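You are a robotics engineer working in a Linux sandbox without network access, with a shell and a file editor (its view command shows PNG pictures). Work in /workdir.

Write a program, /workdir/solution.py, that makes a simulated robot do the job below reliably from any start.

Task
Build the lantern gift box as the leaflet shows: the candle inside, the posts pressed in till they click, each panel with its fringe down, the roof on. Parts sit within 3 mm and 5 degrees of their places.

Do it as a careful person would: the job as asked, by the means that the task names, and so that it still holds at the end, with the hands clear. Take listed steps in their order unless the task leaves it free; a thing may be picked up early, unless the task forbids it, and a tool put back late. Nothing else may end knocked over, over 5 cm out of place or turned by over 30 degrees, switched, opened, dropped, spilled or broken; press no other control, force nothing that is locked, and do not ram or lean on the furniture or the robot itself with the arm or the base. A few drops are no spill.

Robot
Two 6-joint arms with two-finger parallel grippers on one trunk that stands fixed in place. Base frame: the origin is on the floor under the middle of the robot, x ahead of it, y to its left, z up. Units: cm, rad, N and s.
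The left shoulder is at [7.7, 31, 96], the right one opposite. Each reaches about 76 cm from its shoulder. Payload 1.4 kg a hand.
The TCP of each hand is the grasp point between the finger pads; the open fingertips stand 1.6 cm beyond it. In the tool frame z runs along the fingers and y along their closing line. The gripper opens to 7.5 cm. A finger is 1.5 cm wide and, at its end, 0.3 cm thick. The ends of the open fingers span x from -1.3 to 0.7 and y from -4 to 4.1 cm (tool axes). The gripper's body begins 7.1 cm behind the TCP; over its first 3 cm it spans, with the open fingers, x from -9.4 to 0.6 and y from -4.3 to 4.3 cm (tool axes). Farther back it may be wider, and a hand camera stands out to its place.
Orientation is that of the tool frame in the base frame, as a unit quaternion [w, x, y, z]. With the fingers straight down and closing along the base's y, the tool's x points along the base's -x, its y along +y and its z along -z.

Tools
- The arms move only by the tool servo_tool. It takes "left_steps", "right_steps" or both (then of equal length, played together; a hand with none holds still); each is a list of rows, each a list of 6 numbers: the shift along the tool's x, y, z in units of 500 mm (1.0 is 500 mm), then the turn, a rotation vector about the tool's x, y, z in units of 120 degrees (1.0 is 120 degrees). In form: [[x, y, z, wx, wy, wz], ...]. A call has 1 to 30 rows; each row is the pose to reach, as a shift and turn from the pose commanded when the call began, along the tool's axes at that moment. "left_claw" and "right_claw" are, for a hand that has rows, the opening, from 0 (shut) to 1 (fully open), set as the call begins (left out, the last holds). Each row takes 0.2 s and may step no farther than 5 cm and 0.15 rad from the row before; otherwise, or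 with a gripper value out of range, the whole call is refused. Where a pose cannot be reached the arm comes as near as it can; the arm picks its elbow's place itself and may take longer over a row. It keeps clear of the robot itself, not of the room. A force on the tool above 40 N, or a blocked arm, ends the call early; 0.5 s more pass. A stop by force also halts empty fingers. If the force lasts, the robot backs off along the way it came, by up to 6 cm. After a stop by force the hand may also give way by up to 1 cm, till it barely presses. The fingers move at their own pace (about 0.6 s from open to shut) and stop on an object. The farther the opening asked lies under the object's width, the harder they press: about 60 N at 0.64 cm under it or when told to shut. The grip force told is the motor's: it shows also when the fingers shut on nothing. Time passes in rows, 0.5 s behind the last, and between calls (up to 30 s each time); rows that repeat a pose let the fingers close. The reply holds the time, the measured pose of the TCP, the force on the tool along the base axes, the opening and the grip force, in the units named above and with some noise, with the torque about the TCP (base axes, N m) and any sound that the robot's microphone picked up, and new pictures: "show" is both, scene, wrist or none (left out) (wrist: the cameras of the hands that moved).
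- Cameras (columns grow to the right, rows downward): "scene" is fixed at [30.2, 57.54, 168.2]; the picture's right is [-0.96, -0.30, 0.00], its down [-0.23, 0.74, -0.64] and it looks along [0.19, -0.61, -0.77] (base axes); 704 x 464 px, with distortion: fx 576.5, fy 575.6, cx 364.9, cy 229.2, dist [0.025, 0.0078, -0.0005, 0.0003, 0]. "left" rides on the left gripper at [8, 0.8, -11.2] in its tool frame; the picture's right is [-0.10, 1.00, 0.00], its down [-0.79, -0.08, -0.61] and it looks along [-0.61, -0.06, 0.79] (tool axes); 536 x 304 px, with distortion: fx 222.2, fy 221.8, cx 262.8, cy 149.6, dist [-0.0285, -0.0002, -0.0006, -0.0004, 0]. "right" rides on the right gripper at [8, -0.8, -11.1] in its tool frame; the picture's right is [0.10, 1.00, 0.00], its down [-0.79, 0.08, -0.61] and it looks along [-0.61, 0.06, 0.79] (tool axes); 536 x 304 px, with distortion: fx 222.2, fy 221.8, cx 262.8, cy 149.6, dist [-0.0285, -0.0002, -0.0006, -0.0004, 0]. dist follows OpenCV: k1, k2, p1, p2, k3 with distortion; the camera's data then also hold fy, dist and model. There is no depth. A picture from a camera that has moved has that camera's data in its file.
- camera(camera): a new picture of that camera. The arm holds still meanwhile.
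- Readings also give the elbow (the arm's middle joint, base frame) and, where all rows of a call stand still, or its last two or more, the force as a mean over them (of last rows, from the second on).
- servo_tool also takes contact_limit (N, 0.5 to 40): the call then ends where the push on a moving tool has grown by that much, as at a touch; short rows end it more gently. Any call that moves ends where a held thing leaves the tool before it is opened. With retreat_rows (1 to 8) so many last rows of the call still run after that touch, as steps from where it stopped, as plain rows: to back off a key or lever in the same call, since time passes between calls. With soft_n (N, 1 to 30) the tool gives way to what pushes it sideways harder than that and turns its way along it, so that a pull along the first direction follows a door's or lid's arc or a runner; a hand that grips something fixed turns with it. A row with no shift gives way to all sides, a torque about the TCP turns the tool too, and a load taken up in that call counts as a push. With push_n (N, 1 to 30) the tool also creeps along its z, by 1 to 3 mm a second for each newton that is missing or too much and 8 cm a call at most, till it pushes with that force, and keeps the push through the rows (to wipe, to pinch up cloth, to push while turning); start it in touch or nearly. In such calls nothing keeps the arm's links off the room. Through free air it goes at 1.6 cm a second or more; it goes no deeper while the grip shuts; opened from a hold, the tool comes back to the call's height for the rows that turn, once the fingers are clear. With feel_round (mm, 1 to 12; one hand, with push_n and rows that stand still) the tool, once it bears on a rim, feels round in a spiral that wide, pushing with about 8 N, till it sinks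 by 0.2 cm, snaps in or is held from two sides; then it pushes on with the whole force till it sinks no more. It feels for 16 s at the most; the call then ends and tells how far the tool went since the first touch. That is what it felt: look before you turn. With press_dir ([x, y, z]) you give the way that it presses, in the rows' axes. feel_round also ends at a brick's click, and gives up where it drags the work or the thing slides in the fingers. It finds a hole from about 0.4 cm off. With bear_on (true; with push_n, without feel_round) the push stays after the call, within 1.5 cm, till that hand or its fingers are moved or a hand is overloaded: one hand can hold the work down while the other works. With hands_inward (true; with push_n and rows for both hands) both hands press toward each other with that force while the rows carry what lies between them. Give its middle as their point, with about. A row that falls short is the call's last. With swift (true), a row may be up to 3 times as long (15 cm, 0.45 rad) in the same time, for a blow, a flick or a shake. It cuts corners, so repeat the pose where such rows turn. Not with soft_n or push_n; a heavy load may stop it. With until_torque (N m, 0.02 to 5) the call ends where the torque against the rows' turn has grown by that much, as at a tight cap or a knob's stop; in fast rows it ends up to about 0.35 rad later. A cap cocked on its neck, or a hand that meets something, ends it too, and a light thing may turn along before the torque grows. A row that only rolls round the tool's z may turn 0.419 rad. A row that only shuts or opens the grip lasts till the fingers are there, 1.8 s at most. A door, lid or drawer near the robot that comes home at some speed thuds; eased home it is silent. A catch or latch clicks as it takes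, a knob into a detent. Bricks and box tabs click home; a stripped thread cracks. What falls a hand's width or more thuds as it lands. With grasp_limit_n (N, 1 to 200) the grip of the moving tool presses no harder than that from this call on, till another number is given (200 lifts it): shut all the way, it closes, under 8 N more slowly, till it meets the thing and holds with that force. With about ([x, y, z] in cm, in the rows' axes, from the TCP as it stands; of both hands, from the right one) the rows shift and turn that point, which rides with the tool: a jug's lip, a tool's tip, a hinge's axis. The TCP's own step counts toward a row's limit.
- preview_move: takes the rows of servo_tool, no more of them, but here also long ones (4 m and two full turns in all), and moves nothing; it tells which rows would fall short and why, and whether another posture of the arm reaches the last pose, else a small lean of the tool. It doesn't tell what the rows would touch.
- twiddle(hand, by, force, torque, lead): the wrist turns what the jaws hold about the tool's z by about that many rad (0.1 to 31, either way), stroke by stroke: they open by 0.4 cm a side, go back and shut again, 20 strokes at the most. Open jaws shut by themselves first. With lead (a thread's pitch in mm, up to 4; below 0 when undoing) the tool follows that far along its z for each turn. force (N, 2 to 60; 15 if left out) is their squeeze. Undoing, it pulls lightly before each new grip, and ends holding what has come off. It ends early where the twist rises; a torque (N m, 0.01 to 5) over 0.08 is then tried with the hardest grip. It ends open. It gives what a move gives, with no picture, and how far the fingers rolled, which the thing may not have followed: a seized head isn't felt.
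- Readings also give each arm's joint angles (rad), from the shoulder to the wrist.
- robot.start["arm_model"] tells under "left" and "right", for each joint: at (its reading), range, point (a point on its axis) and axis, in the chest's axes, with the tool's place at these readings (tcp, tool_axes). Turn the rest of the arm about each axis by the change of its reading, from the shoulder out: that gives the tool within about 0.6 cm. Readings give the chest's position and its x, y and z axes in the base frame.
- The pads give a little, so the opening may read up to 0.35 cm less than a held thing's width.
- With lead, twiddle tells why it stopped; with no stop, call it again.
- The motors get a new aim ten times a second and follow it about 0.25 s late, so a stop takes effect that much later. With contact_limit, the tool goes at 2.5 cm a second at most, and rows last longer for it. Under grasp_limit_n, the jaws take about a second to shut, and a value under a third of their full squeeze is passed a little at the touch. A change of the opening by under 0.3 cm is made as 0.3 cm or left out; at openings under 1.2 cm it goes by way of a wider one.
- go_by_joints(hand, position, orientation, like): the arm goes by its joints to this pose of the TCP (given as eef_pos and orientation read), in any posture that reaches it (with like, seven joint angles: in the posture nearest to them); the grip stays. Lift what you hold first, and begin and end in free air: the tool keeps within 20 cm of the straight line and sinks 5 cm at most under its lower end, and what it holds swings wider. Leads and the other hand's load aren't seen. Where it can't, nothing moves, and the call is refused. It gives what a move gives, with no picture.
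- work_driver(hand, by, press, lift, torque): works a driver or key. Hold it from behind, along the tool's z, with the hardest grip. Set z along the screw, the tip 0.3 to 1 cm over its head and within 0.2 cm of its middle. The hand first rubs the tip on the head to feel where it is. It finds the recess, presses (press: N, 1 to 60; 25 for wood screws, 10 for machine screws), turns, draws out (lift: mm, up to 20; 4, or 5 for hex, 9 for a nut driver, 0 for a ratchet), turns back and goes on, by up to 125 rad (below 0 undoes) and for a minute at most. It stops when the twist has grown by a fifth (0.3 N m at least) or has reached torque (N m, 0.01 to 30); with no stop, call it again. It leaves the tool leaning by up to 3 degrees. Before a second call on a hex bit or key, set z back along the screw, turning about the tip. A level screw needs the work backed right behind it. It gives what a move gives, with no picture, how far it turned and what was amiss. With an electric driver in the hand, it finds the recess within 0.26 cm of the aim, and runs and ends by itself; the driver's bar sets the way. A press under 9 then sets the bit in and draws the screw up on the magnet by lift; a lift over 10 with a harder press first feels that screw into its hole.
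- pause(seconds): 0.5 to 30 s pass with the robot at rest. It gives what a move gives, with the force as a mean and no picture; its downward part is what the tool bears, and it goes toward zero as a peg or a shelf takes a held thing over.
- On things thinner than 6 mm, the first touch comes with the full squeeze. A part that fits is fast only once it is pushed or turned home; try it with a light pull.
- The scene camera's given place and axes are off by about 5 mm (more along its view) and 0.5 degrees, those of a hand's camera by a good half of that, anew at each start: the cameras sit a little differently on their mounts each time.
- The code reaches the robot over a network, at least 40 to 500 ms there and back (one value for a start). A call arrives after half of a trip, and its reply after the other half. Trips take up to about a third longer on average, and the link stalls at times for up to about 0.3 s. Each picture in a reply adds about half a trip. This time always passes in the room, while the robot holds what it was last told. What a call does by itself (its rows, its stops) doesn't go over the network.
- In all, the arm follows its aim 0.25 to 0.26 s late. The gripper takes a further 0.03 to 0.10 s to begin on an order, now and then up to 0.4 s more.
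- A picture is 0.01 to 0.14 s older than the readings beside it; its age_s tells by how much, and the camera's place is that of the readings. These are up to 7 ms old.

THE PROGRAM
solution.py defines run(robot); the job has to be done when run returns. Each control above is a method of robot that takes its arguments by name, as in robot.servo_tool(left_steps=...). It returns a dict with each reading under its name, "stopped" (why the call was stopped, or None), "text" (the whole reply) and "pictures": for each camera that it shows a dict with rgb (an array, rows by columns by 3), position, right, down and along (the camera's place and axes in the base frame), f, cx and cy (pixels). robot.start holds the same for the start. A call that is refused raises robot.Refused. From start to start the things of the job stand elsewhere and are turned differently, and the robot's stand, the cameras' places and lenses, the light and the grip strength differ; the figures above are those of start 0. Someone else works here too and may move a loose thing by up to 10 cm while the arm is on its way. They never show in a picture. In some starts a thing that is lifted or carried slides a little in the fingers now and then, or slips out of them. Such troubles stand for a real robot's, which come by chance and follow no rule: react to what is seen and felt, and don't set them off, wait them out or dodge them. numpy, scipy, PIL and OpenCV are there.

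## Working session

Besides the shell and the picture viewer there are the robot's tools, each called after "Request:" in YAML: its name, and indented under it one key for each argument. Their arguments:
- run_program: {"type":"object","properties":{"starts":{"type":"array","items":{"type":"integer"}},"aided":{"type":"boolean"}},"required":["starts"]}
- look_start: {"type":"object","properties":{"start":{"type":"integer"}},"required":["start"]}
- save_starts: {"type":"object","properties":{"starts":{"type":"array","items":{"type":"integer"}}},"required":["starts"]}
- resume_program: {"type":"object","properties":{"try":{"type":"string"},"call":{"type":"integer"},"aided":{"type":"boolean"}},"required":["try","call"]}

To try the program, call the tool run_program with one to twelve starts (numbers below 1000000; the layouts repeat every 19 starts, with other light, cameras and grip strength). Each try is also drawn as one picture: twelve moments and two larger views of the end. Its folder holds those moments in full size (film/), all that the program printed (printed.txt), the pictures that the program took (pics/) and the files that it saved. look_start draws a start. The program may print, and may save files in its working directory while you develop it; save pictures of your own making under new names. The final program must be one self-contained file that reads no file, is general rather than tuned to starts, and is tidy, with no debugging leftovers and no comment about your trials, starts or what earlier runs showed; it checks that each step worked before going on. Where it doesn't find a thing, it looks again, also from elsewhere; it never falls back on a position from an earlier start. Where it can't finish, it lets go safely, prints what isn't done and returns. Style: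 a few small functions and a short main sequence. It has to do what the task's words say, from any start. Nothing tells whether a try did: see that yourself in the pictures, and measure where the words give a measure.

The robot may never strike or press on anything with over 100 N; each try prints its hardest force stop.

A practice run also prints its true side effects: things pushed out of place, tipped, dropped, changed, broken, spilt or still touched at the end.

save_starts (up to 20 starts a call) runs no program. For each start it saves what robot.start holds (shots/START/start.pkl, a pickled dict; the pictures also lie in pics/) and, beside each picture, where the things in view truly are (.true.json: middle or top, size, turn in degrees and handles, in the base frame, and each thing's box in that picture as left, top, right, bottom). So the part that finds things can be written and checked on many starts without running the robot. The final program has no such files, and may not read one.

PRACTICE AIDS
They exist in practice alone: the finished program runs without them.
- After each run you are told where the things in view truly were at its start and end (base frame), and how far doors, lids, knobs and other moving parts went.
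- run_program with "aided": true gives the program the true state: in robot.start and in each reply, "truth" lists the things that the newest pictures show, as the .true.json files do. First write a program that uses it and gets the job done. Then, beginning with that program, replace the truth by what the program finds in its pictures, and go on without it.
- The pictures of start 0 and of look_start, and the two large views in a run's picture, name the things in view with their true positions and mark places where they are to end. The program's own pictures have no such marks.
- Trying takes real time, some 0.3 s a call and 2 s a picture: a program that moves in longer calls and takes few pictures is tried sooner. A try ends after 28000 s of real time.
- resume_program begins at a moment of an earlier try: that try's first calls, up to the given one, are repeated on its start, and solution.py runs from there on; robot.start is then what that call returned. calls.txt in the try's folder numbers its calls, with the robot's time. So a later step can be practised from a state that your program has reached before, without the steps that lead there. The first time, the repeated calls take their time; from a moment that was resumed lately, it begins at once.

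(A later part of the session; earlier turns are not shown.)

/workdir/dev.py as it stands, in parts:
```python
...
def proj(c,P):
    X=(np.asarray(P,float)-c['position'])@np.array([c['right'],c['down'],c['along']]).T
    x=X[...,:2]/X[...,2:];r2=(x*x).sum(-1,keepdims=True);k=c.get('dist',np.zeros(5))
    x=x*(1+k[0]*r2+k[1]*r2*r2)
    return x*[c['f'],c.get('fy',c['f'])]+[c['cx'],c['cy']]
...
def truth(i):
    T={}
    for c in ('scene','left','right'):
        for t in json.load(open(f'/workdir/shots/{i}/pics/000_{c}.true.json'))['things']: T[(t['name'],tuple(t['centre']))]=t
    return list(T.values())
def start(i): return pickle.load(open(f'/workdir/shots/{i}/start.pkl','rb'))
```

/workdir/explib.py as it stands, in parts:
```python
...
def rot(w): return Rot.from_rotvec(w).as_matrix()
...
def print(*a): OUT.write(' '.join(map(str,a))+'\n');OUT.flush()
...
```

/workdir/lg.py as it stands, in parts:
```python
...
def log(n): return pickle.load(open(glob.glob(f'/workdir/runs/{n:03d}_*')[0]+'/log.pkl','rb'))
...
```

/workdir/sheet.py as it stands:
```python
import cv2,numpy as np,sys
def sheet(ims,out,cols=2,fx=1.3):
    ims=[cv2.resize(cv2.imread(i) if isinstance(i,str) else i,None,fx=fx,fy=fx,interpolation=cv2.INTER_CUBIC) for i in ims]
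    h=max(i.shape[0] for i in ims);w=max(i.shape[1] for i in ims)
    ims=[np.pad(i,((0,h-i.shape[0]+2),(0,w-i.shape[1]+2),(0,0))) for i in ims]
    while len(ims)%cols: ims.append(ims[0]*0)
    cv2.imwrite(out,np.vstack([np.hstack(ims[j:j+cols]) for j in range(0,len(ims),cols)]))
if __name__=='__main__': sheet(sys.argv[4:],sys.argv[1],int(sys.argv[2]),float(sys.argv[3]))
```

```bash
cd /workdir && cat vis0.py && cat t1.py && cat dev.py && cat tab.py && python3 tab.py
```

```text
import numpy as np,cv2
from scipy.spatial.transform import Rotation
def rot(w): return cv2.Rodrigues(np.asarray(w,float))[0]
TABLE=74.
import os
GAMMA=float(os.environ.get('GAMMA',2.2));SIG=float(os.environ.get('SIG',.8))
BLUE,RED,DARK,WOOD,GOLD,CREAM,BROWN,WAX,MAROON=range(9)
TINT=np.array([[.50,.62,.76],[.70,.10,.14],[.09,.06,.07],[.68,.55,.36],[.66,.52,.14],[.66,.58,.40],[.30,.18,.11],[.80,.78,.70],[.22,.04,.06]])
def box(sx,sy,z0,z1,top,side=None,x=0,y=0): return (x-sx/2,y-sy/2,z0,x+sx/2,y+sy/2,z1,top,top if side is None else side)
def shapes(g):
    C=[(1,1),(-1,1),(-1,-1),(1,-1)]
    a,b=g['top'],g['rec'];m=(a+b)/4;w=(a-b)/2
    base=[box(13.6,13.6,0,g['pl'],DARK),box(b,b,g['pl'],g['fl'],GOLD)]
    base+=[box(w,a,g['pl'],2.4,RED,MAROON,x=s*m) for s in(1,-1)]+[box(a,w,g['pl'],2.4,RED,MAROON,y=s*m) for s in(1,-1)]
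    base+=[box(g['so'],g['so'],2.3,2.405,DARK,x=i*g['sp'],y=j*g['sp']) for i,j in C]
    stand=[box(10,10,0,2.2,WOOD)]+[box(g['pw'],g['pw'],g['p0'],g['p1'],DARK,x=i*g['pp'],y=j*g['pp']) for i,j in C]
    rack=[box(10,g['rl'],0,2.4,BROWN)]+[box(g['nw'],.3,.8,g['n1'],CREAM,y=k*g['np']) for k in(-1.5,-.5,.5,1.5)]
    roof=[box(g['rw'],g['rw'],g['r0'],g['r1'],RED),box(g['rim'],g['rim'],0,g['r0'],DARK),box(6,6,1,2.6,RED),box(3,3,1,4,RED),box(1.8,1.8,4,7,GOLD)]
    return {k:np.array(v) for k,v in dict(base=base,stand=stand,rack=rack,roof=roof).items()}
G=dict(top=12.8,rec=4.35,pl=.6,fl=1.85,so=1.1,sp=4.7,pw=1.8,p0=2.4,p1=12.1,pp=2.8,rl=13.9,nw=8.1,n1=10.5,np=3.7,rw=14,r0=.7,r1=1.,rim=12)
def pose(R,p):
    T=np.eye(4);T[:3,:3]=R;T[:3,3]=p;return T
def moved(T,X): return X@T[:3,:3].T+T[:3,3]
inv=np.linalg.inv
class View:
    def __init__(s,pic,lens=None):
        lens=lens or pic
        s.f=np.array([lens['f'],lens.get('fy',lens['f'])]);s.c=np.array([lens['cx'],lens['cy']]);s.dist=np.array(lens.get('dist',np.zeros(5)),float)
        s.T=pose(Rotation.from_matrix(np.array([pic['right'],pic['down'],pic['along']]).T).as_matrix(),pic['position']);s.T0=s.T.copy()
        im=pic['rgb'].astype(np.float32)/255;r,g,b=cv2.split(cv2.blur(im,(5,5)))
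        m=(b>1.15*r)&(b<2.2*r)&(g>r)&(b>g)&(b>.25)
        s.im=im*(TINT[BLUE]/np.median(im[m],0)).astype(np.float32) if m.mean()>.02 else im
        s.lin=s.im**GAMMA
        s.free=np.ones(im.shape[:2],np.uint8)
    def project(s,X):
        P=(X-s.T[:3,3])@s.T[:3,:3];x=P[...,:2]/np.maximum(P[...,2:],.1);r2=np.minimum((x*x).sum(-1,keepdims=True),4)
        k1,k2,p1,p2,_=s.dist;a,b=x[...,:1],x[...,1:]
        return (x*(1+k1*r2+k2*r2*r2)+2*x*(p1*b+p2*a)+r2*[p2,p1])*s.f+s.c
    def rays(s,u):
        K=np.array([[s.f[0],0,s.c[0]],[0,s.f[1],s.c[1]],[0,0,1]])
        x=cv2.undistortPoints(u.reshape(-1,1,2),K,s.dist)[:,0];d=np.c_[x,np.ones(len(x))]@s.T[:3,:3].T
        return d/np.linalg.norm(d,axis=1)[:,None]
    def at(s,im,u):
        u2=u.reshape(len(u),-1,2).astype(np.float32)
        return cv2.remap(im,u2,None,cv2.INTER_LINEAR).reshape(u.shape[:-1]+im.shape[2:])
def cast(o,d,parts):
    depth=np.full(len(d),1e3);cls=np.zeros(len(d),int);who=np.full(len(d),-1)
    for i,(B,T) in enumerate(parts):
        ol=(o-T[:3,3])@T[:3,:3];di=1/(d@T[:3,:3]+1e-12)
        t0,t1=(B[:,None,:3]-ol)*di,(B[:,None,3:6]-ol)*di
        lo=np.minimum(t0,t1);near=lo.max(2);near[(near>np.maximum(t0,t1).min(2))|(near<0)]=1e3
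        k=near.argmin(0);n=np.arange(len(d));t=near[k,n];hit=t<depth
        cls[hit]=np.where(lo[k,n].argmax(1)==2,B[k,6],B[k,7])[hit];who[hit]=i;depth[hit]=t[hit]
    return depth,cls,who
def outline(B,step=.4):
    X,D=[],[]
    for b in B:
        for a in range(3):
            n=max(2,int((b[a+3]-b[a])/step))
            if b[a+3]-b[a]<.5:continue
            for i in(0,3):
                for j in(0,3):
                    P=np.zeros((n,3));P[:,a]=b[a]+(b[a+3]-b[a])*(np.arange(n)+1)/(n+1);P[:,(a+1)%3]=b[(a+1)%3+i];P[:,(a+2)%3]=b[(a+2)%3+j]
                    X.append(P);D.append(np.tile(np.eye(3)[a],(n,1)))
    return np.vstack(X),np.vstack(D)
def edges(v,parts,i,O):
    X,D=O;T=parts[i][1];W=moved(T,X);u=v.project(W);t=v.project(W+.01*D@T[:3,:3].T)-u
    t/=np.linalg.norm(t,axis=1)[:,None]+1e-12;n=t[:,::-1]*[1,-1];h,w=v.free.shape
    k=np.flatnonzero((u>4).all(1)&(u<[w-5,h-5]).all(1)&((W-v.T[:3,3])@v.T[:3,2]>2))
    if len(k): k=k[v.at(v.free,u[k])>0]
    if not len(k):return None
    o=v.T[:3,3];dist=np.linalg.norm(W[k]-o,axis=1)
    k=k[cast(o,(W[k]-o)/dist[:,None],parts)[0]>dist-.03]
    if not len(k):return None
    c=cast(o,v.rays(u[k,None]+n[k,None]*np.array([-1.8,-.15,.15,1.8])[:,None]),parts)[1].reshape(-1,4)
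    ok=(c[:,0]==c[:,1])&(c[:,2]==c[:,3])&(c[:,1]!=c[:,2]);k=k[ok]
    if not len(k):return None
    step=TINT[c[ok,2]]-TINT[c[ok,1]]
    return k,n[k],step/np.linalg.norm(step,axis=1)[:,None],c[ok,1:3]
def measure(v,u,n,step,reach):
    s=np.arange(-reach-1.5,reach+1.6,.5);t=n[:,::-1]*[1,-1]
    P=sum(v.at(v.im,u[:,None]+n[:,None]*s[:,None]+a*t[:,None]) for a in(-1,0,1))/3
    g=P[:,4:]-P[:,:-4];a=(g*step[:,None]).sum(2);a=a*np.clip(a/(np.linalg.norm(g,axis=2)+1e-6),0,1);s=s[2:-2]
    peak=(a[:,1:-1]>=a[:,:-2])&(a[:,1:-1]>a[:,2:])
    sc=peak*np.sqrt(np.maximum(a[:,1:-1],0))*np.exp(-(s[1:-1]/reach)**2);j=sc.argmax(1)+1;r=np.arange(len(u))
    m=a[r,j];w=np.where(sc.max(1)>0,np.clip((m-.03)/.08,0,1),0);d=s[j]
    k=np.arange(-3,3.1,.5);ker=k*np.exp(-k*k/(2*SIG**2))
    for _ in range(2):
        P=sum(v.at(v.lin,u[:,None]+n[:,None]*(d[:,None]+np.arange(-3.5,3.6,.5))[...,None]+a*t[:,None]) for a in(-1,0,1))
        g=np.stack([np.einsum('k,nkc->nc',ker,P[:,i:i+13]) for i in range(3)],1);l,m,h=(g*g[:,1:2]).sum(2).T
        d=d+np.clip(.25*(h-l)/np.maximum(2*m-l-h,1e-9),-.6,.6)
    return d,w
def jac(v,W,n):
    u=v.project(W);g=np.stack([((v.project(W+e)-u)*n).sum(1)*1e3 for e in np.eye(3)*1e-3],1)
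    return u,np.c_[g,np.cross(W,g)]
def twisted(x,T): return pose(rot(x[3:]),x[:3])@T
from dev import *
from vis0 import *
S=shapes(G);O={k:outline(v) for k,v in S.items()}
def world(i):
    T=truth(i);o={}
    for k,n in dict(base='lantern base',stand='lantern post',rack='lantern panel',roof='lantern roof').items():
        t=[t for t in T if t['name']==n];c=np.mean([a['centre'] for a in t],0);o[k]=pose(rot([0,0,np.radians(t[0]['yaw'])]),[c[0],c[1],74])
    return o
def gripmask(v,side):
    m=v.free;P=np.array([(205,112),(325,112),(440,225),(430,304),(100,304),(85,225)]);P2=np.array([(212,105),(318,105),(318,222),(212,222)])
    cv2.fillPoly(m,[P],0);cv2.fillPoly(m,[P2],1)
    if 0:pass
def show(v,parts,fx=2,names=None):
    im=cv2.resize(np.clip(v.im[...,::-1]*255,0,255).astype(np.uint8),None,fx=fx,fy=fx,interpolation=cv2.INTER_CUBIC)
    for i,(B,T) in enumerate(parts):
        o=outline(B);e=edges(v,parts,i,o)
        if e:
            for u in v.project(moved(T,o[0][e[0]])): cv2.circle(im,tuple((((u+.5)*fx-.5)*16).astype(int)),12,(0,255,0),-1,cv2.LINE_AA,4)
    return im
def coarse(v,parts,names):
    E=[(moved(parts[i][1],O[k][0][e[0]]),e[1],e[2]) for i,k in enumerate(names) if (e:=edges(v,parts,i,O[k]))]
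    W,n,st=[np.vstack(a)[::3] for a in zip(*E)];im=cv2.GaussianBlur(v.im,(0,0),1.5);T0=v.T.copy();best=(-1,)
    for r in np.radians([-4,-2,0,2,4]):
        v.T=T0@pose(rot([0,0,r]),[0,0,0]);P=(W-v.T[:3,3])@v.T[:3,:3];T1=v.T.copy()
        for a in np.radians(np.arange(-7,7.1,.7)):
            for b in np.radians(np.arange(-7,7.1,.7)):
                v.T=T1@pose(rot([a,b,0]),[0,0,0]);u=v.project(W)
                sc=np.clip(((v.at(im,u+2*n)-v.at(im,u-2*n))*st).sum(1),-.1,.25).sum()
                if sc>best[0]:best=(sc,v.T.copy())
    v.T=best[1]
def fit(v,parts,names,sched=(8,6,4,3,2,2)):
    for reach in sched:
        H=np.zeros((6,6));b=np.zeros(6);info={};c=v.T[:3,3].copy()
        for i,k in enumerate(names):
            e=edges(v,parts,i,O[k])
            if not e: continue
            W=moved(parts[i][1],O[k][0][e[0]]);u,Jm=jac(v,W,e[1]);d,w=measure(v,u,e[1],e[2],reach)
            info[k]=(e[0],e[1],u+d[:,None]*e[1],w,d,e[3]);w=w/(1+(d/(reach*.3))**2)
            Jm[:,3:]-=np.cross(c,Jm[:,:3]);H+=Jm.T*w@Jm;b+=Jm.T*w@d
        x=-np.linalg.solve(H+np.diag([1,1,1,1e3,1e3,1e3]),b);v.T=pose(rot(x[3:])@v.T[:3,:3],c+x[:3])
    return info
if __name__=='__main__':
    out=[]
    for st in (0,3,10):
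        L=[l for l in pickle.load(open(f'runs/004_start{st}/log.pkl','rb')) if l[0]=='cal'];w=world(st);names=list(w);parts=[(S[k],w[k]) for k in names];s0=start(st)
        for l in L:
            v=View(l[4]['pictures'][l[1]],s0['pictures'][l[1]]);gripmask(v,l[1]);coarse(v,parts,names);info=fit(v,parts,names)
            d=np.concatenate([a[4] for a in info.values()]);ww=np.concatenate([a[3] for a in info.values()])
            out.append((st,l,v,info,((abs(d)<1)&(ww>.3)).mean()))
        print(st,np.array([o[4] for o in out[-44:]]))
    pickle.dump(out,open('/tmp/fits.pkl','wb'))
    sheet([show(o[2],[(S[k],T) for k,T in world(o[0]).items()],1.5) for o in (out[3],out[30],out[52],out[73])],'v/a.png',2,1)
import numpy as np,pickle,cv2,json
from kin import *
from sheet import sheet
np.set_printoptions(precision=2,suppress=True,linewidth=160)
def proj(c,P):
    X=(np.asarray(P,float)-c['position'])@np.array([c['right'],c['down'],c['along']]).T
    x=X[...,:2]/X[...,2:];r2=(x*x).sum(-1,keepdims=True);k=c.get('dist',np.zeros(5))
    x=x*(1+k[0]*r2+k[1]*r2*r2)
    return x*[c['f'],c.get('fy',c['f'])]+[c['cx'],c['cy']]
def unproj(c,uv,z):
    K=np.array([[c['f'],0,c['cx']],[0,c.get('fy',c['f']),c['cy']],[0,0,1]])
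    x=cv2.undistortPoints(np.array(uv,float).reshape(-1,1,2),K,np.array(c.get('dist',np.zeros(5))))[:,0]
    d=np.c_[x,np.ones(len(x))]@np.array([c['right'],c['down'],c['along']])
    return c['position']+d*((z-c['position'][2])/d[:,2])[:,None]
def boxedges(t):
    s=np.array(t['size'])/2;R=rot([0,0,np.radians(t['yaw'])])
    V=np.array([[a,b,c] for a in(-1,1) for b in(-1,1) for c in(-1,1)])*s@R.T+t['centre']
    return [(V[i],V[j]) for i in range(8) for j in range(i) if bin(i^j).count('1')==1]
def draw(c,things,fx=1):
    im=cv2.resize(c['rgb'][...,::-1].copy(),None,fx=fx,fy=fx,interpolation=cv2.INTER_CUBIC)
    for t in things:
        for a,b in boxedges(t):
            P=np.linspace(a,b,6)
            if ((P-c['position'])@c['along']).min()<2:continue
            u=(proj(c,P)+.5)*fx-.5
            if abs(u).max()<3000: cv2.polylines(im,[(u*16).astype(np.int32)],False,(0,255,0),1,cv2.LINE_AA,4)
    return im
def truth(i):
    T={}
    for c in ('scene','left','right'):
        for t in json.load(open(f'/workdir/shots/{i}/pics/000_{c}.true.json'))['things']: T[(t['name'],tuple(t['centre']))]=t
    return list(T.values())
def start(i): return pickle.load(open(f'/workdir/shots/{i}/start.pkl','rb'))
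import json,pickle,numpy as np
for i in range(19):
    T={}
    for c in ('scene','left','right'):
        for t in json.load(open(f'shots/{i}/pics/000_{c}.true.json'))['things']:
            T[(t['name'],tuple(t['centre']))]=t
    d=pickle.load(open(f'shots/{i}/start.pkl','rb'))
    print('==',i,'cam',d['pictures']['scene']['position'],d['pictures']['scene']['f'],'L',d['left_eef_pos'],'R',d['right_eef_pos'],'chest',d['chest position'], d['pictures']['left']['f'],d['pictures']['left']['rgb'].shape)
    s=''
    for n in ('lantern base','battery candle','panel rack','lantern roof'):
        for k,t in T.items():
            if k[0]==n: s+=f" {n.split()[1]} {t['centre']} y{t['yaw']} {t['size']};"
    print(s)
    P=[t for k,t in T.items() if k[0]=='lantern post']
    print('  posts',np.mean([t['centre'] for t in P],0).round(1),[t['yaw'] for t in P],P[0]['size'],' panels',[(t['yaw'],t['tilt']) for k,t in T.items() if k[0]=='lantern panel'], set(k[0] for k in T)-{'lantern base','battery candle','panel rack','lantern roof','lantern post','lantern panel'})
== 0 cam [ 30.2   57.54 168.2 ] 576.5 L [27.34, 44.82, 96.12] R [24.9, -47.88, 100.25] chest [0.01, -0.01, 96.0] 222.2 (304, 536, 3)
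 base [44.3, 1.0, 75.2] y-176.0 [13.6, 13.6, 2.4]; candle [67.0, 26.8, 76.8] y-160.0 [4.1, 4.1, 5.6]; rack [50.8, 20.8, 75.2] y-121.0 [10.0, 13.9, 2.4]; roof [55.3, -38.9, 77.5] y16.0 [14.0, 14.0, 7.1];
  posts [ 50.3 -16.1  80.5] [-98.0, -98.0, -98.0, -98.0] [1.8, 1.8, 11.4]  panels [(-121.0, 0), (-121.0, 0), (-121.0, 0), (-121.0, 0)] {'yellow gift soap'}
== 1 cam [  2.43  59.28 200.33] 571.8 L [27.36, 44.78, 96.15] R [24.87, -47.74, 96.21] chest [0.01, -0.01, 96.01] 222.2 (304, 536, 3)
 base [47.3, 4.0, 75.2] y-139.0 [13.6, 13.6, 2.4]; candle [33.2, 13.7, 76.8] y5.0 [4.1, 4.1, 5.6]; rack [54.2, 23.6, 75.2] y-111.0 [10.0, 13.9, 2.4]; roof [48.3, -41.7, 77.5] y-37.0 [14.0, 14.0, 7.1];
  posts [ 49.7 -19.5  80.5] [-113.0, -113.0, -113.0, -113.0] [1.8, 1.8, 11.4]  panels [(-111.0, 0), (-111.0, 0), (-111.0, 0), (-111.0, 0)] {'yellow gift soap', 'post stand', 'red gift tray right inner wall'}
== 2 cam [ 23.14  46.37 168.2 ] 621.4 L [29.33, 41.39, 96.14] R [33.03, -21.71, 96.29] chest [0.01, 0.02, 96.01] 222.2 (304, 536, 3)
 base [52.3, -7.2, 75.2] y-86.0 [13.6, 13.6, 2.4]; candle [43.7, 11.1, 76.8] y-104.0 [4.1, 4.1, 5.6]; roof [55.7, -43.5, 77.5] y-15.0 [14.0, 14.0, 7.1];
  posts [ 42.2 -25.7  80.5] [-73.0, -73.0, -73.0, -73.0] [1.8, 1.8, 11.4]  panels [(-79.0, 0), (-79.0, 0), (-79.0, 0), (-79.0, 0)] {'red gift tray right inner wall', 'red gift tray right front ear', 'red gift tray right wall top', 'yellow gift soap', 'post stand'}
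== 3 cam [ 30.64  -8.09 187.64] 407.5 L [26.55, 45.52, 96.28] R [25.45, -46.95, 98.13] chest [-0.01, -0.0, 95.99] 222.2 (304, 536, 3)
 base [48.5, 5.6, 75.2] y-27.0 [13.6, 13.6, 2.4]; candle [46.8, 43.7, 76.8] y23.0 [4.1, 4.1, 5.6]; rack [59.7, 24.9, 75.2] y-109.0 [10.0, 13.9, 2.4]; roof [57.0, -40.3, 77.5] y70.0 [14.0, 14.0, 7.1];
  posts [ 52.2 -18.2  80.5] [-76.0, -76.0, -76.0, -76.0] [1.8, 1.8, 11.4]  panels [(-109.0, 0), (-109.0, 0), (-109.0, 0), (-109.0, 0)] {'yellow gift soap', 'post stand'}
== 4 cam [ 30.34 -53.42 168.74] 505.6 L [25.88, 46.73, 96.21] R [26.42, -45.95, 96.16] chest [-0.0, 0.02, 95.99] 222.2 (304, 536, 3)
 base [53.3, 7.0, 75.2] y-91.0 [13.6, 13.6, 2.4]; candle [45.0, 33.2, 76.8] y-163.0 [4.1, 4.1, 5.6]; rack [41.0, 22.9, 75.2] y-80.0 [10.0, 13.9, 2.4]; roof [54.3, -31.2, 77.5] y-178.0 [14.0, 14.0, 7.1];
  posts [50.2 -9.5 80.5] [-115.0, -115.0, -115.0, -115.0] [1.8, 1.8, 11.4]  panels [(-80.0, 0), (-80.0, 0), (-80.0, 0), (-80.0, 0)] {'yellow gift soap'}
== 5 cam [ 30.54   5.27 181.71] 478.4 L [17.68, 53.39, 96.31] R [27.26, 1.24, 96.22] chest [0.01, 0.01, 95.99] 222.2 (304, 536, 3)
 base [62.2, 24.2, 75.2] y-20.0 [13.6, 13.6, 2.4]; candle [61.4, 47.9, 76.8] y-128.0 [4.1, 4.1, 5.6]; rack [43.7, 41.9, 75.2] y-108.0 [10.0, 13.9, 2.4]; roof [48.1, -13.7, 77.5] y-105.0 [14.0, 14.0, 7.1];
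  posts [37.6 15.6 80.5] [-93.0, -93.0, -93.0, -93.0] [1.8, 1.8, 11.4]  panels [(-108.0, 0), (-108.0, 0), (-108.0, 0), (-108.0, 0)] {'post stand'}
== 6 cam [ 23.23  15.59 179.09] 338.5 L [26.6, 45.66, 96.23] R [29.65, -15.2, 102.19] chest [0.0, -0.01, 96.01] 222.2 (304, 536, 3)
 base [45.1, 3.5, 75.2] y140.0 [13.6, 13.6, 2.4]; candle [48.6, 32.2, 76.8] y41.0 [4.1, 4.1, 5.6]; rack [47.5, 20.2, 75.2] y-87.0 [10.0, 13.9, 2.4]; roof [43.9, -30.1, 77.5] y76.0 [14.0, 14.0, 7.1];
  posts [ 49.6 -14.4  80.5] [-83.0, -83.0, -83.0, -83.0] [1.8, 1.8, 11.4]  panels [(-87.0, 0), (-87.0, 0), (-87.0, 0), (-87.0, 0)] {'yellow gift soap', 'post stand', 'red gift tray right inner wall'}
== 7 cam [ 19.09  87.16 177.84] 628.0 L [32.52, 22.39, 99.45] R [28.46, -42.53, 95.96] chest [-0.0, -0.01, 96.01] 222.2 (304, 536, 3)
 base [36.3, 10.5, 75.2] y78.0 [13.6, 13.6, 2.4]; candle [56.8, 19.4, 76.8] y104.0 [4.1, 4.1, 5.6]; rack [43.7, 26.2, 75.2] y-82.0 [10.0, 13.9, 2.4]; roof [46.0, -20.6, 77.5] y124.0 [14.0, 14.0, 7.1];
  posts [52.4 -0.2 80.5] [-70.0, -70.0, -70.0, -70.0] [1.8, 1.8, 11.4]  panels [(-82.0, 0), (-82.0, 0), (-82.0, 0), (-82.0, 0)] {'post stand'}
== 8 cam [ 25.53  70.76 155.27] 466.5 L [26.97, 45.38, 96.15] R [25.41, -47.51, 96.2] chest [0.01, -0.01, 95.99] 222.2 (304, 536, 3)
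 base [44.2, 1.3, 75.2] y-114.0 [13.6, 13.6, 2.4]; candle [51.0, 45.1, 76.8] y46.0 [4.1, 4.1, 5.6]; rack [46.3, 20.2, 75.2] y-125.0 [10.0, 13.9, 2.4]; roof [45.3, -32.1, 77.5] y0.0 [14.0, 14.0, 7.1];
  posts [ 53.4 -15.2  80.5] [-87.0, -87.0, -87.0, -87.0] [1.8, 1.8, 11.4]  panels [(-125.0, 0), (-125.0, 0), (-125.0, 0), (-125.0, 0)] {'yellow gift soap', 'red gift tray right inner wall'}
== 9 cam [ 12.64 -63.37 159.31] 449.3 L [27.65, 44.37, 96.27] R [24.75, -48.51, 96.24] chest [-0.02, -0.0, 96.0] 222.2 (304, 536, 3)
 base [63.8, 5.4, 75.2] y-92.0 [13.6, 13.6, 2.4]; candle [52.0, -4.0, 76.8] y85.0 [4.1, 4.1, 5.6]; rack [44.3, 16.6, 75.2] y-102.0 [10.0, 13.9, 2.4]; roof [57.1, -39.7, 77.5] y73.0 [14.0, 14.0, 7.1];
  posts [ 51.8 -19.8  80.5] [-104.0, -104.0, -104.0, -104.0] [1.8, 1.8, 11.4]  panels [(-102.0, 0), (-102.0, 0), (-102.0, 0), (-102.0, 0)] {'red gift tray right wall top', 'yellow gift soap', 'red gift tray right inner wall', 'red gift tray right front ear'}
== 10 cam [ 25.31  59.38 167.35] 456.2 L [25.14, 48.02, 96.2] R [27.37, -45.08, 99.56] chest [-0.01, -0.0, 96.01] 222.2 (304, 536, 3)
 base [52.0, 9.5, 75.2] y33.0 [13.6, 13.6, 2.4]; candle [51.0, 46.1, 76.8] y-34.0 [4.1, 4.1, 5.6]; rack [49.3, 27.8, 75.2] y-105.0 [10.0, 13.9, 2.4]; roof [60.2, -33.5, 77.5] y65.0 [14.0, 14.0, 7.1];
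  posts [50.4 -9.  80.5] [-76.0, -76.0, -76.0, -76.0] [1.8, 1.8, 11.4]  panels [(-105.0, 0), (-105.0, 0), (-105.0, 0), (-105.0, 0)] {'yellow gift soap'}
== 11 cam [ 23.09  16.07 183.78] 486.7 L [26.7, 45.76, 96.12] R [30.07, -14.22, 96.32] chest [-0.0, 0.0, 96.0] 222.2 (304, 536, 3)
 base [54.2, 4.1, 75.2] y-51.0 [13.6, 13.6, 2.4]; candle [47.8, 47.0, 76.8] y62.0 [4.1, 4.1, 5.6]; rack [45.4, 23.4, 75.2] y-68.0 [10.0, 13.9, 2.4]; roof [57.5, -36.6, 77.5] y99.0 [14.0, 14.0, 7.1];
  posts [ 52.  -13.7  80.5] [-98.0, -98.0, -98.0, -98.0] [1.8, 1.8, 11.4]  panels [(-68.0, 0), (-68.0, 0), (-68.0, 0), (-68.0, 0)] {'yellow gift soap', 'post stand', 'red gift tray right inner wall'}
== 12 cam [ 25.12 -57.76 147.98] 628.0 L [27.49, 44.63, 96.13] R [28.76, -16.99, 99.57] chest [0.0, 0.01, 96.02] 222.2 (304, 536, 3)
 base [46.7, -5.0, 75.2] y-5.0 [13.6, 13.6, 2.4]; candle [61.0, 18.4, 76.8] y91.0 [4.1, 4.1, 5.6]; rack [45.9, 15.7, 75.2] y-77.0 [10.0, 13.9, 2.4]; roof [65.5, -4.8, 77.5] y5.0 [14.0, 14.0, 7.1];
  posts [ 55.4 -21.9  80.5] [-117.0, -117.0, -117.0, -117.0] [1.8, 1.8, 11.4]  panels [(-77.0, 0), (-77.0, 0), (-77.0, 0), (-77.0, 0)] {'yellow gift soap', 'post stand', 'red gift tray right inner wall', 'red gift tray right front ear'}
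== 13 cam [  6.02 134.6  192.24] 628.0 L [25.1, 47.71, 100.74] R [31.41, -11.15, 96.32] chest [-0.0, -0.01, 96.01] 222.2 (304, 536, 3)
 base [41.6, 4.3, 75.2] y178.0 [13.6, 13.6, 2.4]; candle [58.7, 30.3, 76.8] y28.0 [4.1, 4.1, 5.6]; rack [45.4, 24.6, 75.2] y-118.0 [10.0, 13.9, 2.4]; roof [41.9, -30.4, 77.5] y146.0 [14.0, 14.0, 7.1];
  posts [66.1 -2.7 80.5] [-94.0, -94.0, -94.0, -94.0] [1.8, 1.8, 11.4]  panels [(-118.0, 0), (-118.0, 0), (-118.0, 0), (-118.0, 0)] {'yellow gift soap', 'post stand'}
== 14 cam [ 27.72  80.05 197.45] 628.0 L [24.64, 48.41, 96.24] R [27.43, -44.21, 100.62] chest [-0.0, 0.0, 96.01] 222.2 (304, 536, 3)
 base [52.0, 9.1, 75.2] y-173.0 [13.6, 13.6, 2.4]; candle [68.2, 34.4, 76.8] y-138.0 [4.1, 4.1, 5.6]; rack [52.3, 29.1, 75.2] y-118.0 [10.0, 13.9, 2.4]; roof [52.6, -26.3, 77.5] y-46.0 [14.0, 14.0, 7.1];
  posts [53.5 -8.9 80.5] [-80.0, -80.0, -80.0, -80.0] [1.8, 1.8, 11.4]  panels [(-118.0, 0), (-118.0, 0), (-118.0, 0), (-118.0, 0)] {'yellow gift soap'}
== 15 cam [ 39.15  67.57 160.08] 496.1 L [24.82, 47.86, 101.05] R [27.44, -44.55, 96.26] chest [-0.01, -0.01, 96.0] 222.2 (304, 536, 3)
 base [51.7, 7.8, 75.2] y112.0 [13.6, 13.6, 2.4]; candle [54.2, 41.5, 76.8] y-39.0 [4.1, 4.1, 5.6]; rack [45.1, 26.0, 75.2] y-75.0 [10.0, 13.9, 2.4]; roof [34.4, -23.1, 77.5] y-25.0 [14.0, 14.0, 7.1];
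  posts [56.5 -9.3 80.5] [-63.0, -63.0, -63.0, -63.0] [1.8, 1.8, 11.4]  panels [(-75.0, 0), (-75.0, 0), (-75.0, 0), (-75.0, 0)] {'yellow gift soap'}
== 16 cam [ 20.06  45.5  169.08] 505.8 L [28.1, 43.29, 96.3] R [33.64, -20.57, 96.29] chest [-0.0, 0.0, 96.02] 222.2 (304, 536, 3)
 base [48.8, -3.4, 75.2] y-25.0 [13.6, 13.6, 2.4]; candle [50.1, 33.9, 76.8] y-12.0 [4.1, 4.1, 5.6]; rack [57.0, 16.7, 75.2] y-104.0 [10.0, 13.9, 2.4]; roof [50.6, -39.0, 77.5] y-29.0 [14.0, 14.0, 7.1];
  posts [ 51.1 -19.4  80.5] [-92.0, -92.0, -92.0, -92.0] [1.8, 1.8, 11.4]  panels [(-104.0, 0), (-104.0, 0), (-104.0, 0), (-104.0, 0)] {'red gift tray right wall top', 'yellow gift soap', 'post stand', 'red gift tray right inner wall'}
== 17 cam [ 18.03  90.97 177.04] 628.0 L [27.69, 43.92, 96.08] R [28.38, -17.55, 101.56] chest [-0.0, -0.01, 96.01] 222.2 (304, 536, 3)
 base [52.6, 0.9, 75.2] y176.0 [13.6, 13.6, 2.4]; candle [37.4, 26.8, 76.8] y-2.0 [4.1, 4.1, 5.6]; rack [57.2, 18.0, 75.2] y-69.0 [10.0, 13.9, 2.4]; roof [41.0, -38.8, 77.5] y-151.0 [14.0, 14.0, 7.1];
  posts [ 47.8 -17.8  80.5] [-103.0, -103.0, -103.0, -103.0] [1.8, 1.8, 11.4]  panels [(-69.0, 0), (-69.0, 0), (-69.0, 0), (-69.0, 0)] {'red gift tray right wall top', 'yellow gift soap', 'post stand', 'red gift tray right inner wall'}
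== 18 cam [ -8.58  59.84 190.74] 592.5 L [29.06, 41.96, 96.05] R [22.62, -50.37, 96.33] chest [-0.01, 0.0, 96.03] 222.2 (304, 536, 3)
 base [68.0, -7.3, 75.2] y-85.0 [13.6, 13.6, 2.4]; candle [51.5, -11.9, 76.8] y79.0 [4.1, 4.1, 5.6]; rack [51.1, 12.4, 75.2] y-74.0 [10.0, 13.9, 2.4]; roof [60.1, -44.7, 77.5] y-171.0 [14.0, 14.0, 7.1];
  posts [ 49.3 -24.4  80.5] [-59.0, -59.0, -59.0, -59.0] [1.8, 1.8, 11.4]  panels [(-74.0, 0), (-74.0, 0), (-74.0, 0), (-74.0, 0)] {'yellow gift soap', 'post stand', 'red gift tray right inner wall', 'red gift tray right front ear'}
```

View /workdir/start0/pics/000_scene.png

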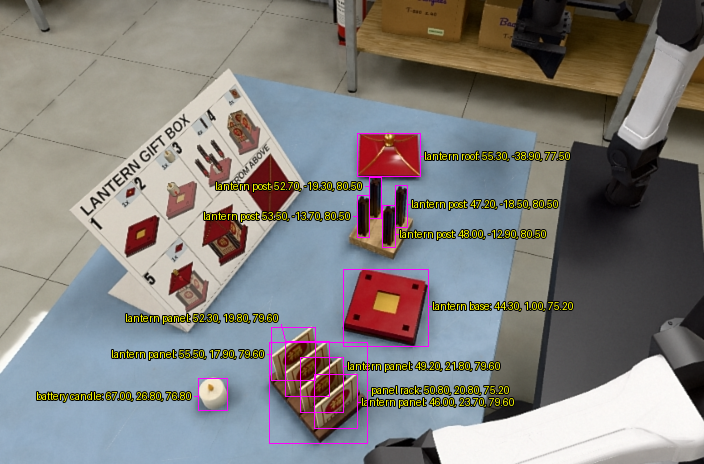

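```bash
cd /workdir && cat ka.py && cat ba.py && cat kin.py sheet.py lg.py && ls runs v && cat shots/0/pics/000_scene.true.json | head -c 2500
```

```text
from dev import *
from vis0 import *
from scipy.optimize import least_squares
out,W,G=pickle.load(open('/tmp/ba.pkl','rb'))
def tw(P,A): return np.c_[np.cross(P,A),A]
for st in (0,3,10):
  for side in('left','right'):
    s0=start(st);K=Kin(s0['arm_model'][side]);rows=[];ys=[]
    for o in out:
        if o[0]!=st or o[1][1]!=side or len(o[3])<2:continue
        v=o[2];q=np.array(o[1][4][side+'_joint angles'])[J];p,R,P,A=K.fk(q);c=v.T0[:3,3]
        y=np.r_[v.T[:3,3]-c,Rot.from_matrix(v.T[:3,:3]@v.T0[:3,:3].T).as_rotvec()]
        Jj=np.c_[np.cross(A,c-P),A].T
        pts=[(P[1]+P[2])/2,(P[2]+P[3])/2,P[4],p-10*R[:,2]];ms=[1.4,1,.5,.9];own=[1,2,3,5]
        tau=np.array([sum(m*9.81*np.cross(x-P[j],[0,0,-1])@A[j]/100 for x,m,k in zip(pts,ms,own) if k>=j) for j in range(6)])
        Jm=np.zeros((6,6));Jm[:3,:3]=R;Jm[3:,3:]=R
        Jw=np.eye(6);Jw[:3,3:]=np.cross(np.eye(3),c-P[0]).T
        rows.append(np.c_[Jj,Jm,(Jj*tau)[:,1:5],Jw]);ys.append(y)
    A_=np.array(rows);Y=np.array(ys);wt=np.array([1,1,1,30,30,30.])/.1
    0 and print(st,side,len(Y),'raw mean',Y.mean(0)*[1,1,1,57,57,57],'sd',Y.std(0)*[1,1,1,57,57,57])
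    e=1e-6
    for name,sig in(('o+t',[.05]*6+[.3]*3+[.005]*3+[e]*4+[1]*3+[e]*3),('o+t+f',[.05]*6+[.3]*3+[.005]*3+[.005]*4+[1]*3+[e]*3),('o+t+f+r',[.05]*6+[.3]*3+[.005]*3+[.005]*4+[1]*3+[.01]*3),('all',[.05]*6+[.3]*3+[.05]*3+[.005]*4+[1]*3+[.01]*3)):
        M=(A_*wt[:,None]).reshape(-1,22);x=np.linalg.solve(M.T@M+np.diag(1/np.array(sig)**2),M.T@(Y*wt).ravel());r=Y-A_@x
        print('  ',name,r.std(0)*[1,1,1,57,57,57],'q',x[:6]*57.3,'m',x[6:9],x[9:12]*57.3,'fl',x[12:16]*57.3,*(['w',x[16:19],x[19:]*57.3] ))
from t1 import *
import t1,lg
out=[o for o in pickle.load(open('/tmp/fits.pkl','rb')) if o[4]>.7]
W={st:world(st) for st in(0,3,10)};names=list(W[0])
for l in lg.log(3)[:9]:
    v=View(l[4]['pictures']['left'],start(0)['pictures']['left']);gripmask(v,'left');parts=[(S[k],W[0][k]) for k in names]
    if l[0]!='b': continue
    coarse(v,parts,names);out.append((0,l,v,fit(v,parts,names),1))
for o in out:o[2].lin=o[2].im**GAMMA
G.update(top=12.66,rec=4.4,pl=.86,fl=1.63,so=1.19,sp=4.62,p0=2.25,r1=1.25,rim=12.6)
gk=list(G);ng=len(gk);N=len(out);oo=N*6;og=oo+36;ob=og+ng;n=ob+9;bias=np.zeros(9);step=.3917
for it in range(5):
    S=shapes(G);O={k:outline(v,step) for k,v in S.items()};dO=[]
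    for p in gk:
        S2=shapes({**G,p:G[p]+1e-7});dO.append({k:(outline(S2[k],step)[0]-O[k][0])*1e7 if len(outline(S2[k],step)[0])==len(O[k][0]) else O[k][0]*0 for k in S})
    H=np.zeros((n,n));b=np.zeros(n);res=[]
    for m,(st,l,v,_,_) in enumerate(out):
        parts=[(S[k],W[st][k]) for k in names];c=v.T[:3,3]
        for i,k in enumerate(names):
            e=edges(v,parts,i,O[k])
            if not e: continue
            T=W[st][k];X=moved(T,O[k][0][e[0]]);u,Jm=jac(v,X,e[1]);d,w=measure(v,u,e[1],e[2],2)
            Jb=np.eye(9)[e[3][:,0]]-np.eye(9)[e[3][:,1]];d=d-Jb@bias
            res.append(np.c_[d,w,e[3],d*0+i]);w=w/(1+(d/.4)**2);g=Jm[:,:3]
            Jf=np.c_[-g,-np.cross(X-c,g),g[:,:2],np.cross(X-T[:3,3],g)[:,2],np.stack([(g*(q[k][e[0]]@T[:3,:3].T)).sum(1) for q in dO],1),Jb]
            I=np.r_[m*6+np.arange(6),oo+(0,3,10).index(st)*12+i*3+np.arange(3),og+np.arange(ng+9)]
            H[np.ix_(I,I)]+=Jf.T*w@Jf;b[I]+=Jf.T*w@d
    pr=np.r_[np.tile([.1,.1,.1,100,100,100],N),np.tile([1e3,1e3,1e4],12),np.ones(ng)*10,1e8,np.ones(8)]
    x=np.linalg.solve(H+np.diag(pr),b)
    for m,o in enumerate(out): o[2].T=pose(rot(x[m*6+3:m*6+6])@o[2].T[:3,:3],o[2].T[:3,3]+x[m*6:m*6+3])
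    for a,st in enumerate((0,3,10)):
        for i,k in enumerate(names):
            y=x[oo+a*12+i*3:][:3];T=W[st][k];W[st][k]=pose(rot([0,0,y[2]])@T[:3,:3],T[:3,3]+[y[0],y[1],0])
    for i,p in enumerate(gk):G[p]+=x[og+i]
    bias+=x[ob:];res=np.vstack(res);ok=res[:,1]>.3
    print(np.median(abs(res[ok,0])),{k:round(float(v),2) for k,v in G.items()},bias)
pickle.dump((out,W,G),open('/tmp/ba.pkl','wb'))
import numpy as np,pickle
from scipy.spatial.transform import Rotation as Rot
def rot(w):
    w=np.asarray(w,float);a=np.linalg.norm(w)
    if a<1e-12: return np.eye(3)
    k=w/a;K=np.array([[0,-k[2],k[1]],[k[2],0,-k[0]],[-k[1],k[0],0]])
    return np.eye(3)+np.sin(a)*K+(1-np.cos(a))*K@K
J=[0,1,3,4,5,6]
class Kin:
    def __init__(s,m,chest=(0,0,96)):
        s.at=np.array(m['at'])[J];s.lo,s.hi=np.array(m['range'])[J].T
        s.pt=np.array(m['point'])[J]+chest;s.ax=np.array(m['axis'])[J];s.ax/=np.linalg.norm(s.ax,axis=1)[:,None]
        s.p0=np.array(m['tcp'])+chest;s.R0=Rot.from_matrix(np.array(m['tool_axes']).T).as_matrix()
    def fk(s,q):
        R=np.eye(3);t=np.zeros(3);P=[];A=[]
        for i in range(6):
            P.append(R@s.pt[i]+t);A.append(R@s.ax[i])
            Ri=rot(s.ax[i]*(q[i]-s.at[i]));t=t+R@(s.pt[i]-Ri@s.pt[i]);R=R@Ri
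        return R@s.p0+t,R@s.R0,np.array(P),np.array(A)
    def ik(s,p,R,q=None,n=40):
        q=s.at.copy() if q is None else q.copy()
        for _ in range(n):
            pp,RR,P,A=s.fk(q)
            e=np.r_[p-pp,20*Rot.from_matrix(R@RR.T).as_rotvec()]
            if np.linalg.norm(e)<.01:break
            Jm=np.vstack([np.cross(A,pp-P).T,20*A.T])
            dq=np.linalg.solve(Jm.T@Jm+np.eye(6)*1,Jm.T@e);dq*=min(1,.4/abs(dq).max())
            q=np.clip(q+dq,s.lo,s.hi)
        return q,np.linalg.norm(e)
import cv2,numpy as np,sys
def sheet(ims,out,cols=2,fx=1.3):
    ims=[cv2.resize(cv2.imread(i) if isinstance(i,str) else i,None,fx=fx,fy=fx,interpolation=cv2.INTER_CUBIC) for i in ims]
    h=max(i.shape[0] for i in ims);w=max(i.shape[1] for i in ims)
    ims=[np.pad(i,((0,h-i.shape[0]+2),(0,w-i.shape[1]+2),(0,0))) for i in ims]
    while len(ims)%cols: ims.append(ims[0]*0)
    cv2.imwrite(out,np.vstack([np.hstack(ims[j:j+cols]) for j in range(0,len(ims),cols)]))
if __name__=='__main__': sheet(sys.argv[4:],sys.argv[1],int(sys.argv[2]),float(sys.argv[3]))
from dev import *
import sys,glob
def log(n): return pickle.load(open(glob.glob(f'/workdir/runs/{n:03d}_*')[0]+'/log.pkl','rb'))
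def pics(n): return [(l[0],c,p,l) for l in log(n) for c,p in l[4].get('pictures',{}).items()]
if __name__=='__main__':
    P=pics(int(sys.argv[1]));print([(i,p[0],p[1]) for i,p in enumerate(P)])
    if len(sys.argv)>2: sheet([P[int(i)][2]['rgb'][...,::-1].copy() for i in sys.argv[4:]],'v/a.png',int(sys.argv[2]),float(sys.argv[3]))
runs:
002_start0
003_start0
004_start0
004_start10
004_start3
005_start0
006_start4
007_start0

v:
a.png
b.png
big0.png
big12.png
sheet0.png
sheet12.png
sheet18.png
sheet6.png
{"time_s": 0.0, "things": [{"name": "lantern base", "centre": [44.3, 1.0, 75.2], "size": [13.6, 13.6, 2.4], "yaw": -176.0, "tilt": 0, "foot_top_z": [74.0, 76.4], "box": [343, 269, 428, 346]}, {"name": "battery candle", "centre": [67.0, 26.8, 76.8], "size": [4.1, 4.1, 5.6], "yaw": -160.0, "tilt": 0, "foot_top_z": [74.0, 79.6], "box": [198, 378, 227, 410]}, {"name": "lantern panel", "centre": [46.0, 23.7, 79.6], "size": [8.1, 0.3, 9.7], "yaw": -121.0, "tilt": 0, "foot_top_z": [74.8, 84.5], "box": [314, 374, 357, 428]}, {"name": "lantern panel", "centre": [49.2, 21.8, 79.6], "size": [8.1, 0.3, 9.7], "yaw": -121.0, "tilt": 0, "foot_top_z": [74.8, 84.5], "box": [300, 357, 343, 412]}, {"name": "lantern panel", "centre": [52.3, 19.8, 79.6], "size": [8.1, 0.3, 9.7], "yaw": -121.0, "tilt": 0, "foot_top_z": [74.8, 84.5], "box": [285, 341, 329, 396]}, {"name": "lantern panel", "centre": [55.5, 17.9, 79.6], "size": [8.1, 0.3, 9.7], "yaw": -121.0, "tilt": 0, "foot_top_z": [74.8, 84.5], "box": [271, 327, 315, 380]}, {"name": "lantern roof", "centre": [55.3, -38.9, 77.5], "size": [14.0, 14.0, 7.1], "yaw": 16.0, "tilt": 0, "foot_top_z": [74.0, 81.1], "box": [357, 133, 420, 176]}, {"name": "lantern post", "centre": [48.0, -12.9, 80.5], "size": [1.8, 1.8, 11.4], "yaw": -98.0, "tilt": 0, "foot_top_z":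 [74.8, 86.2], "box": [382, 205, 395, 247]}, {"name": "lantern post", "centre": [53.5, -13.7, 80.5], "size": [1.8, 1.8, 11.4], "yaw": -98.0, "tilt": 0, "foot_top_z": [74.8, 86.2], "box": [357, 195, 369, 237]}, {"name": "lantern post", "centre": [47.2, -18.5, 80.5], "size": [1.8, 1.8, 11.4], "yaw": -98.0, "tilt": 0, "foot_top_z": [74.8, 86.2], "box": [395, 185, 407, 227]}, {"name": "lantern post", "centre": [52.7, -19.3, 80.5], "size": [1.8, 1.8, 11.4], "yaw": -98.0, "tilt": 0, "foot_top_z": [74.8, 86.2], "box": [369, 177, 381, 218]}, {"name": "panel rack", "centre": [50.8, 20.8, 75.2], "size": [10.0, 13.9, 2.4], "yaw": -121.0, "tilt": 0, "foot_top_z": [74.0, 76.4], "box": [269, 342, 367, 443]}, {"name": "yellow gift soap", "centre": [49.0, 71.5, 75.6], "size": [7.5, 5.0, 3.2], "yaw": 0.0, "tilt": 0, "foot_top_z": [74.0, 77.2]}]}
```

```bash
cd /workdir && cat > /tmp/a.py <<'E'
from dev import *
ims=[]
for i in range(19):
    s=start(i);P=[t for t in truth(i) if t['name']=='lantern panel'];c=np.mean([t['centre'] for t in P],0);best=None
    for n,p in s['pictures'].items():
        u=proj(p,c);d=(c-p['position']);h,w=p['rgb'].shape[:2]
        if d@p['along']<5 or not(20<u[0]<w-20 and 20<u[1]<h-20):continue
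        nrm=rot([0,0,np.radians(P[0]['yaw'])])[:,1]
        sc=p['f']/np.linalg.norm(d);q=sc*abs(d@nrm)/np.linalg.norm(d)
        if best is None or q>best[0]:best=(q,sc,u,p)
    _,sc,u,p=best;k=200/22/sc
    im=cv2.warpAffine(p['rgb'][...,::-1].copy(),np.array([[k,0,100-k*u[0]],[0,k,100-k*u[1]]]),(200,200),flags=cv2.INTER_CUBIC)
    cv2.putText(im,str(i),(3,15),0,.6,(0,255,0),2);ims.append(im)
    if i==2:print(c)
sheet(ims,'v/a.png',7,1)
print({k:v for k,v in start(0)['pictures']['left'].items() if k!='rgb'})
import lg
l=lg.log(7)
print([(i,a[0],a[1],list(a[4].get('pictures',{}))) for i,a in enumerate(l) if a[4].get('pictures')])
r=[a for a in l if a[4].get('pictures')][0][4]
print({k:v for k,v in r.items() if k not in('pictures','truth')})
print([{k:v for k,v in p.items() if k!='rgb'} for p in r['pictures'].values()])
E
PYTHONPATH=. python3 /tmp/a.py
```

```text
Traceback (most recent call last):
  File "/tmp/a.py", line 1, in <module>
    from dev import *
  File "/workdir/dev.py", line 1, in <module>
    import numpy as np,pickle,cv2,json
ModuleNotFoundError: No module named 'cv2'
```

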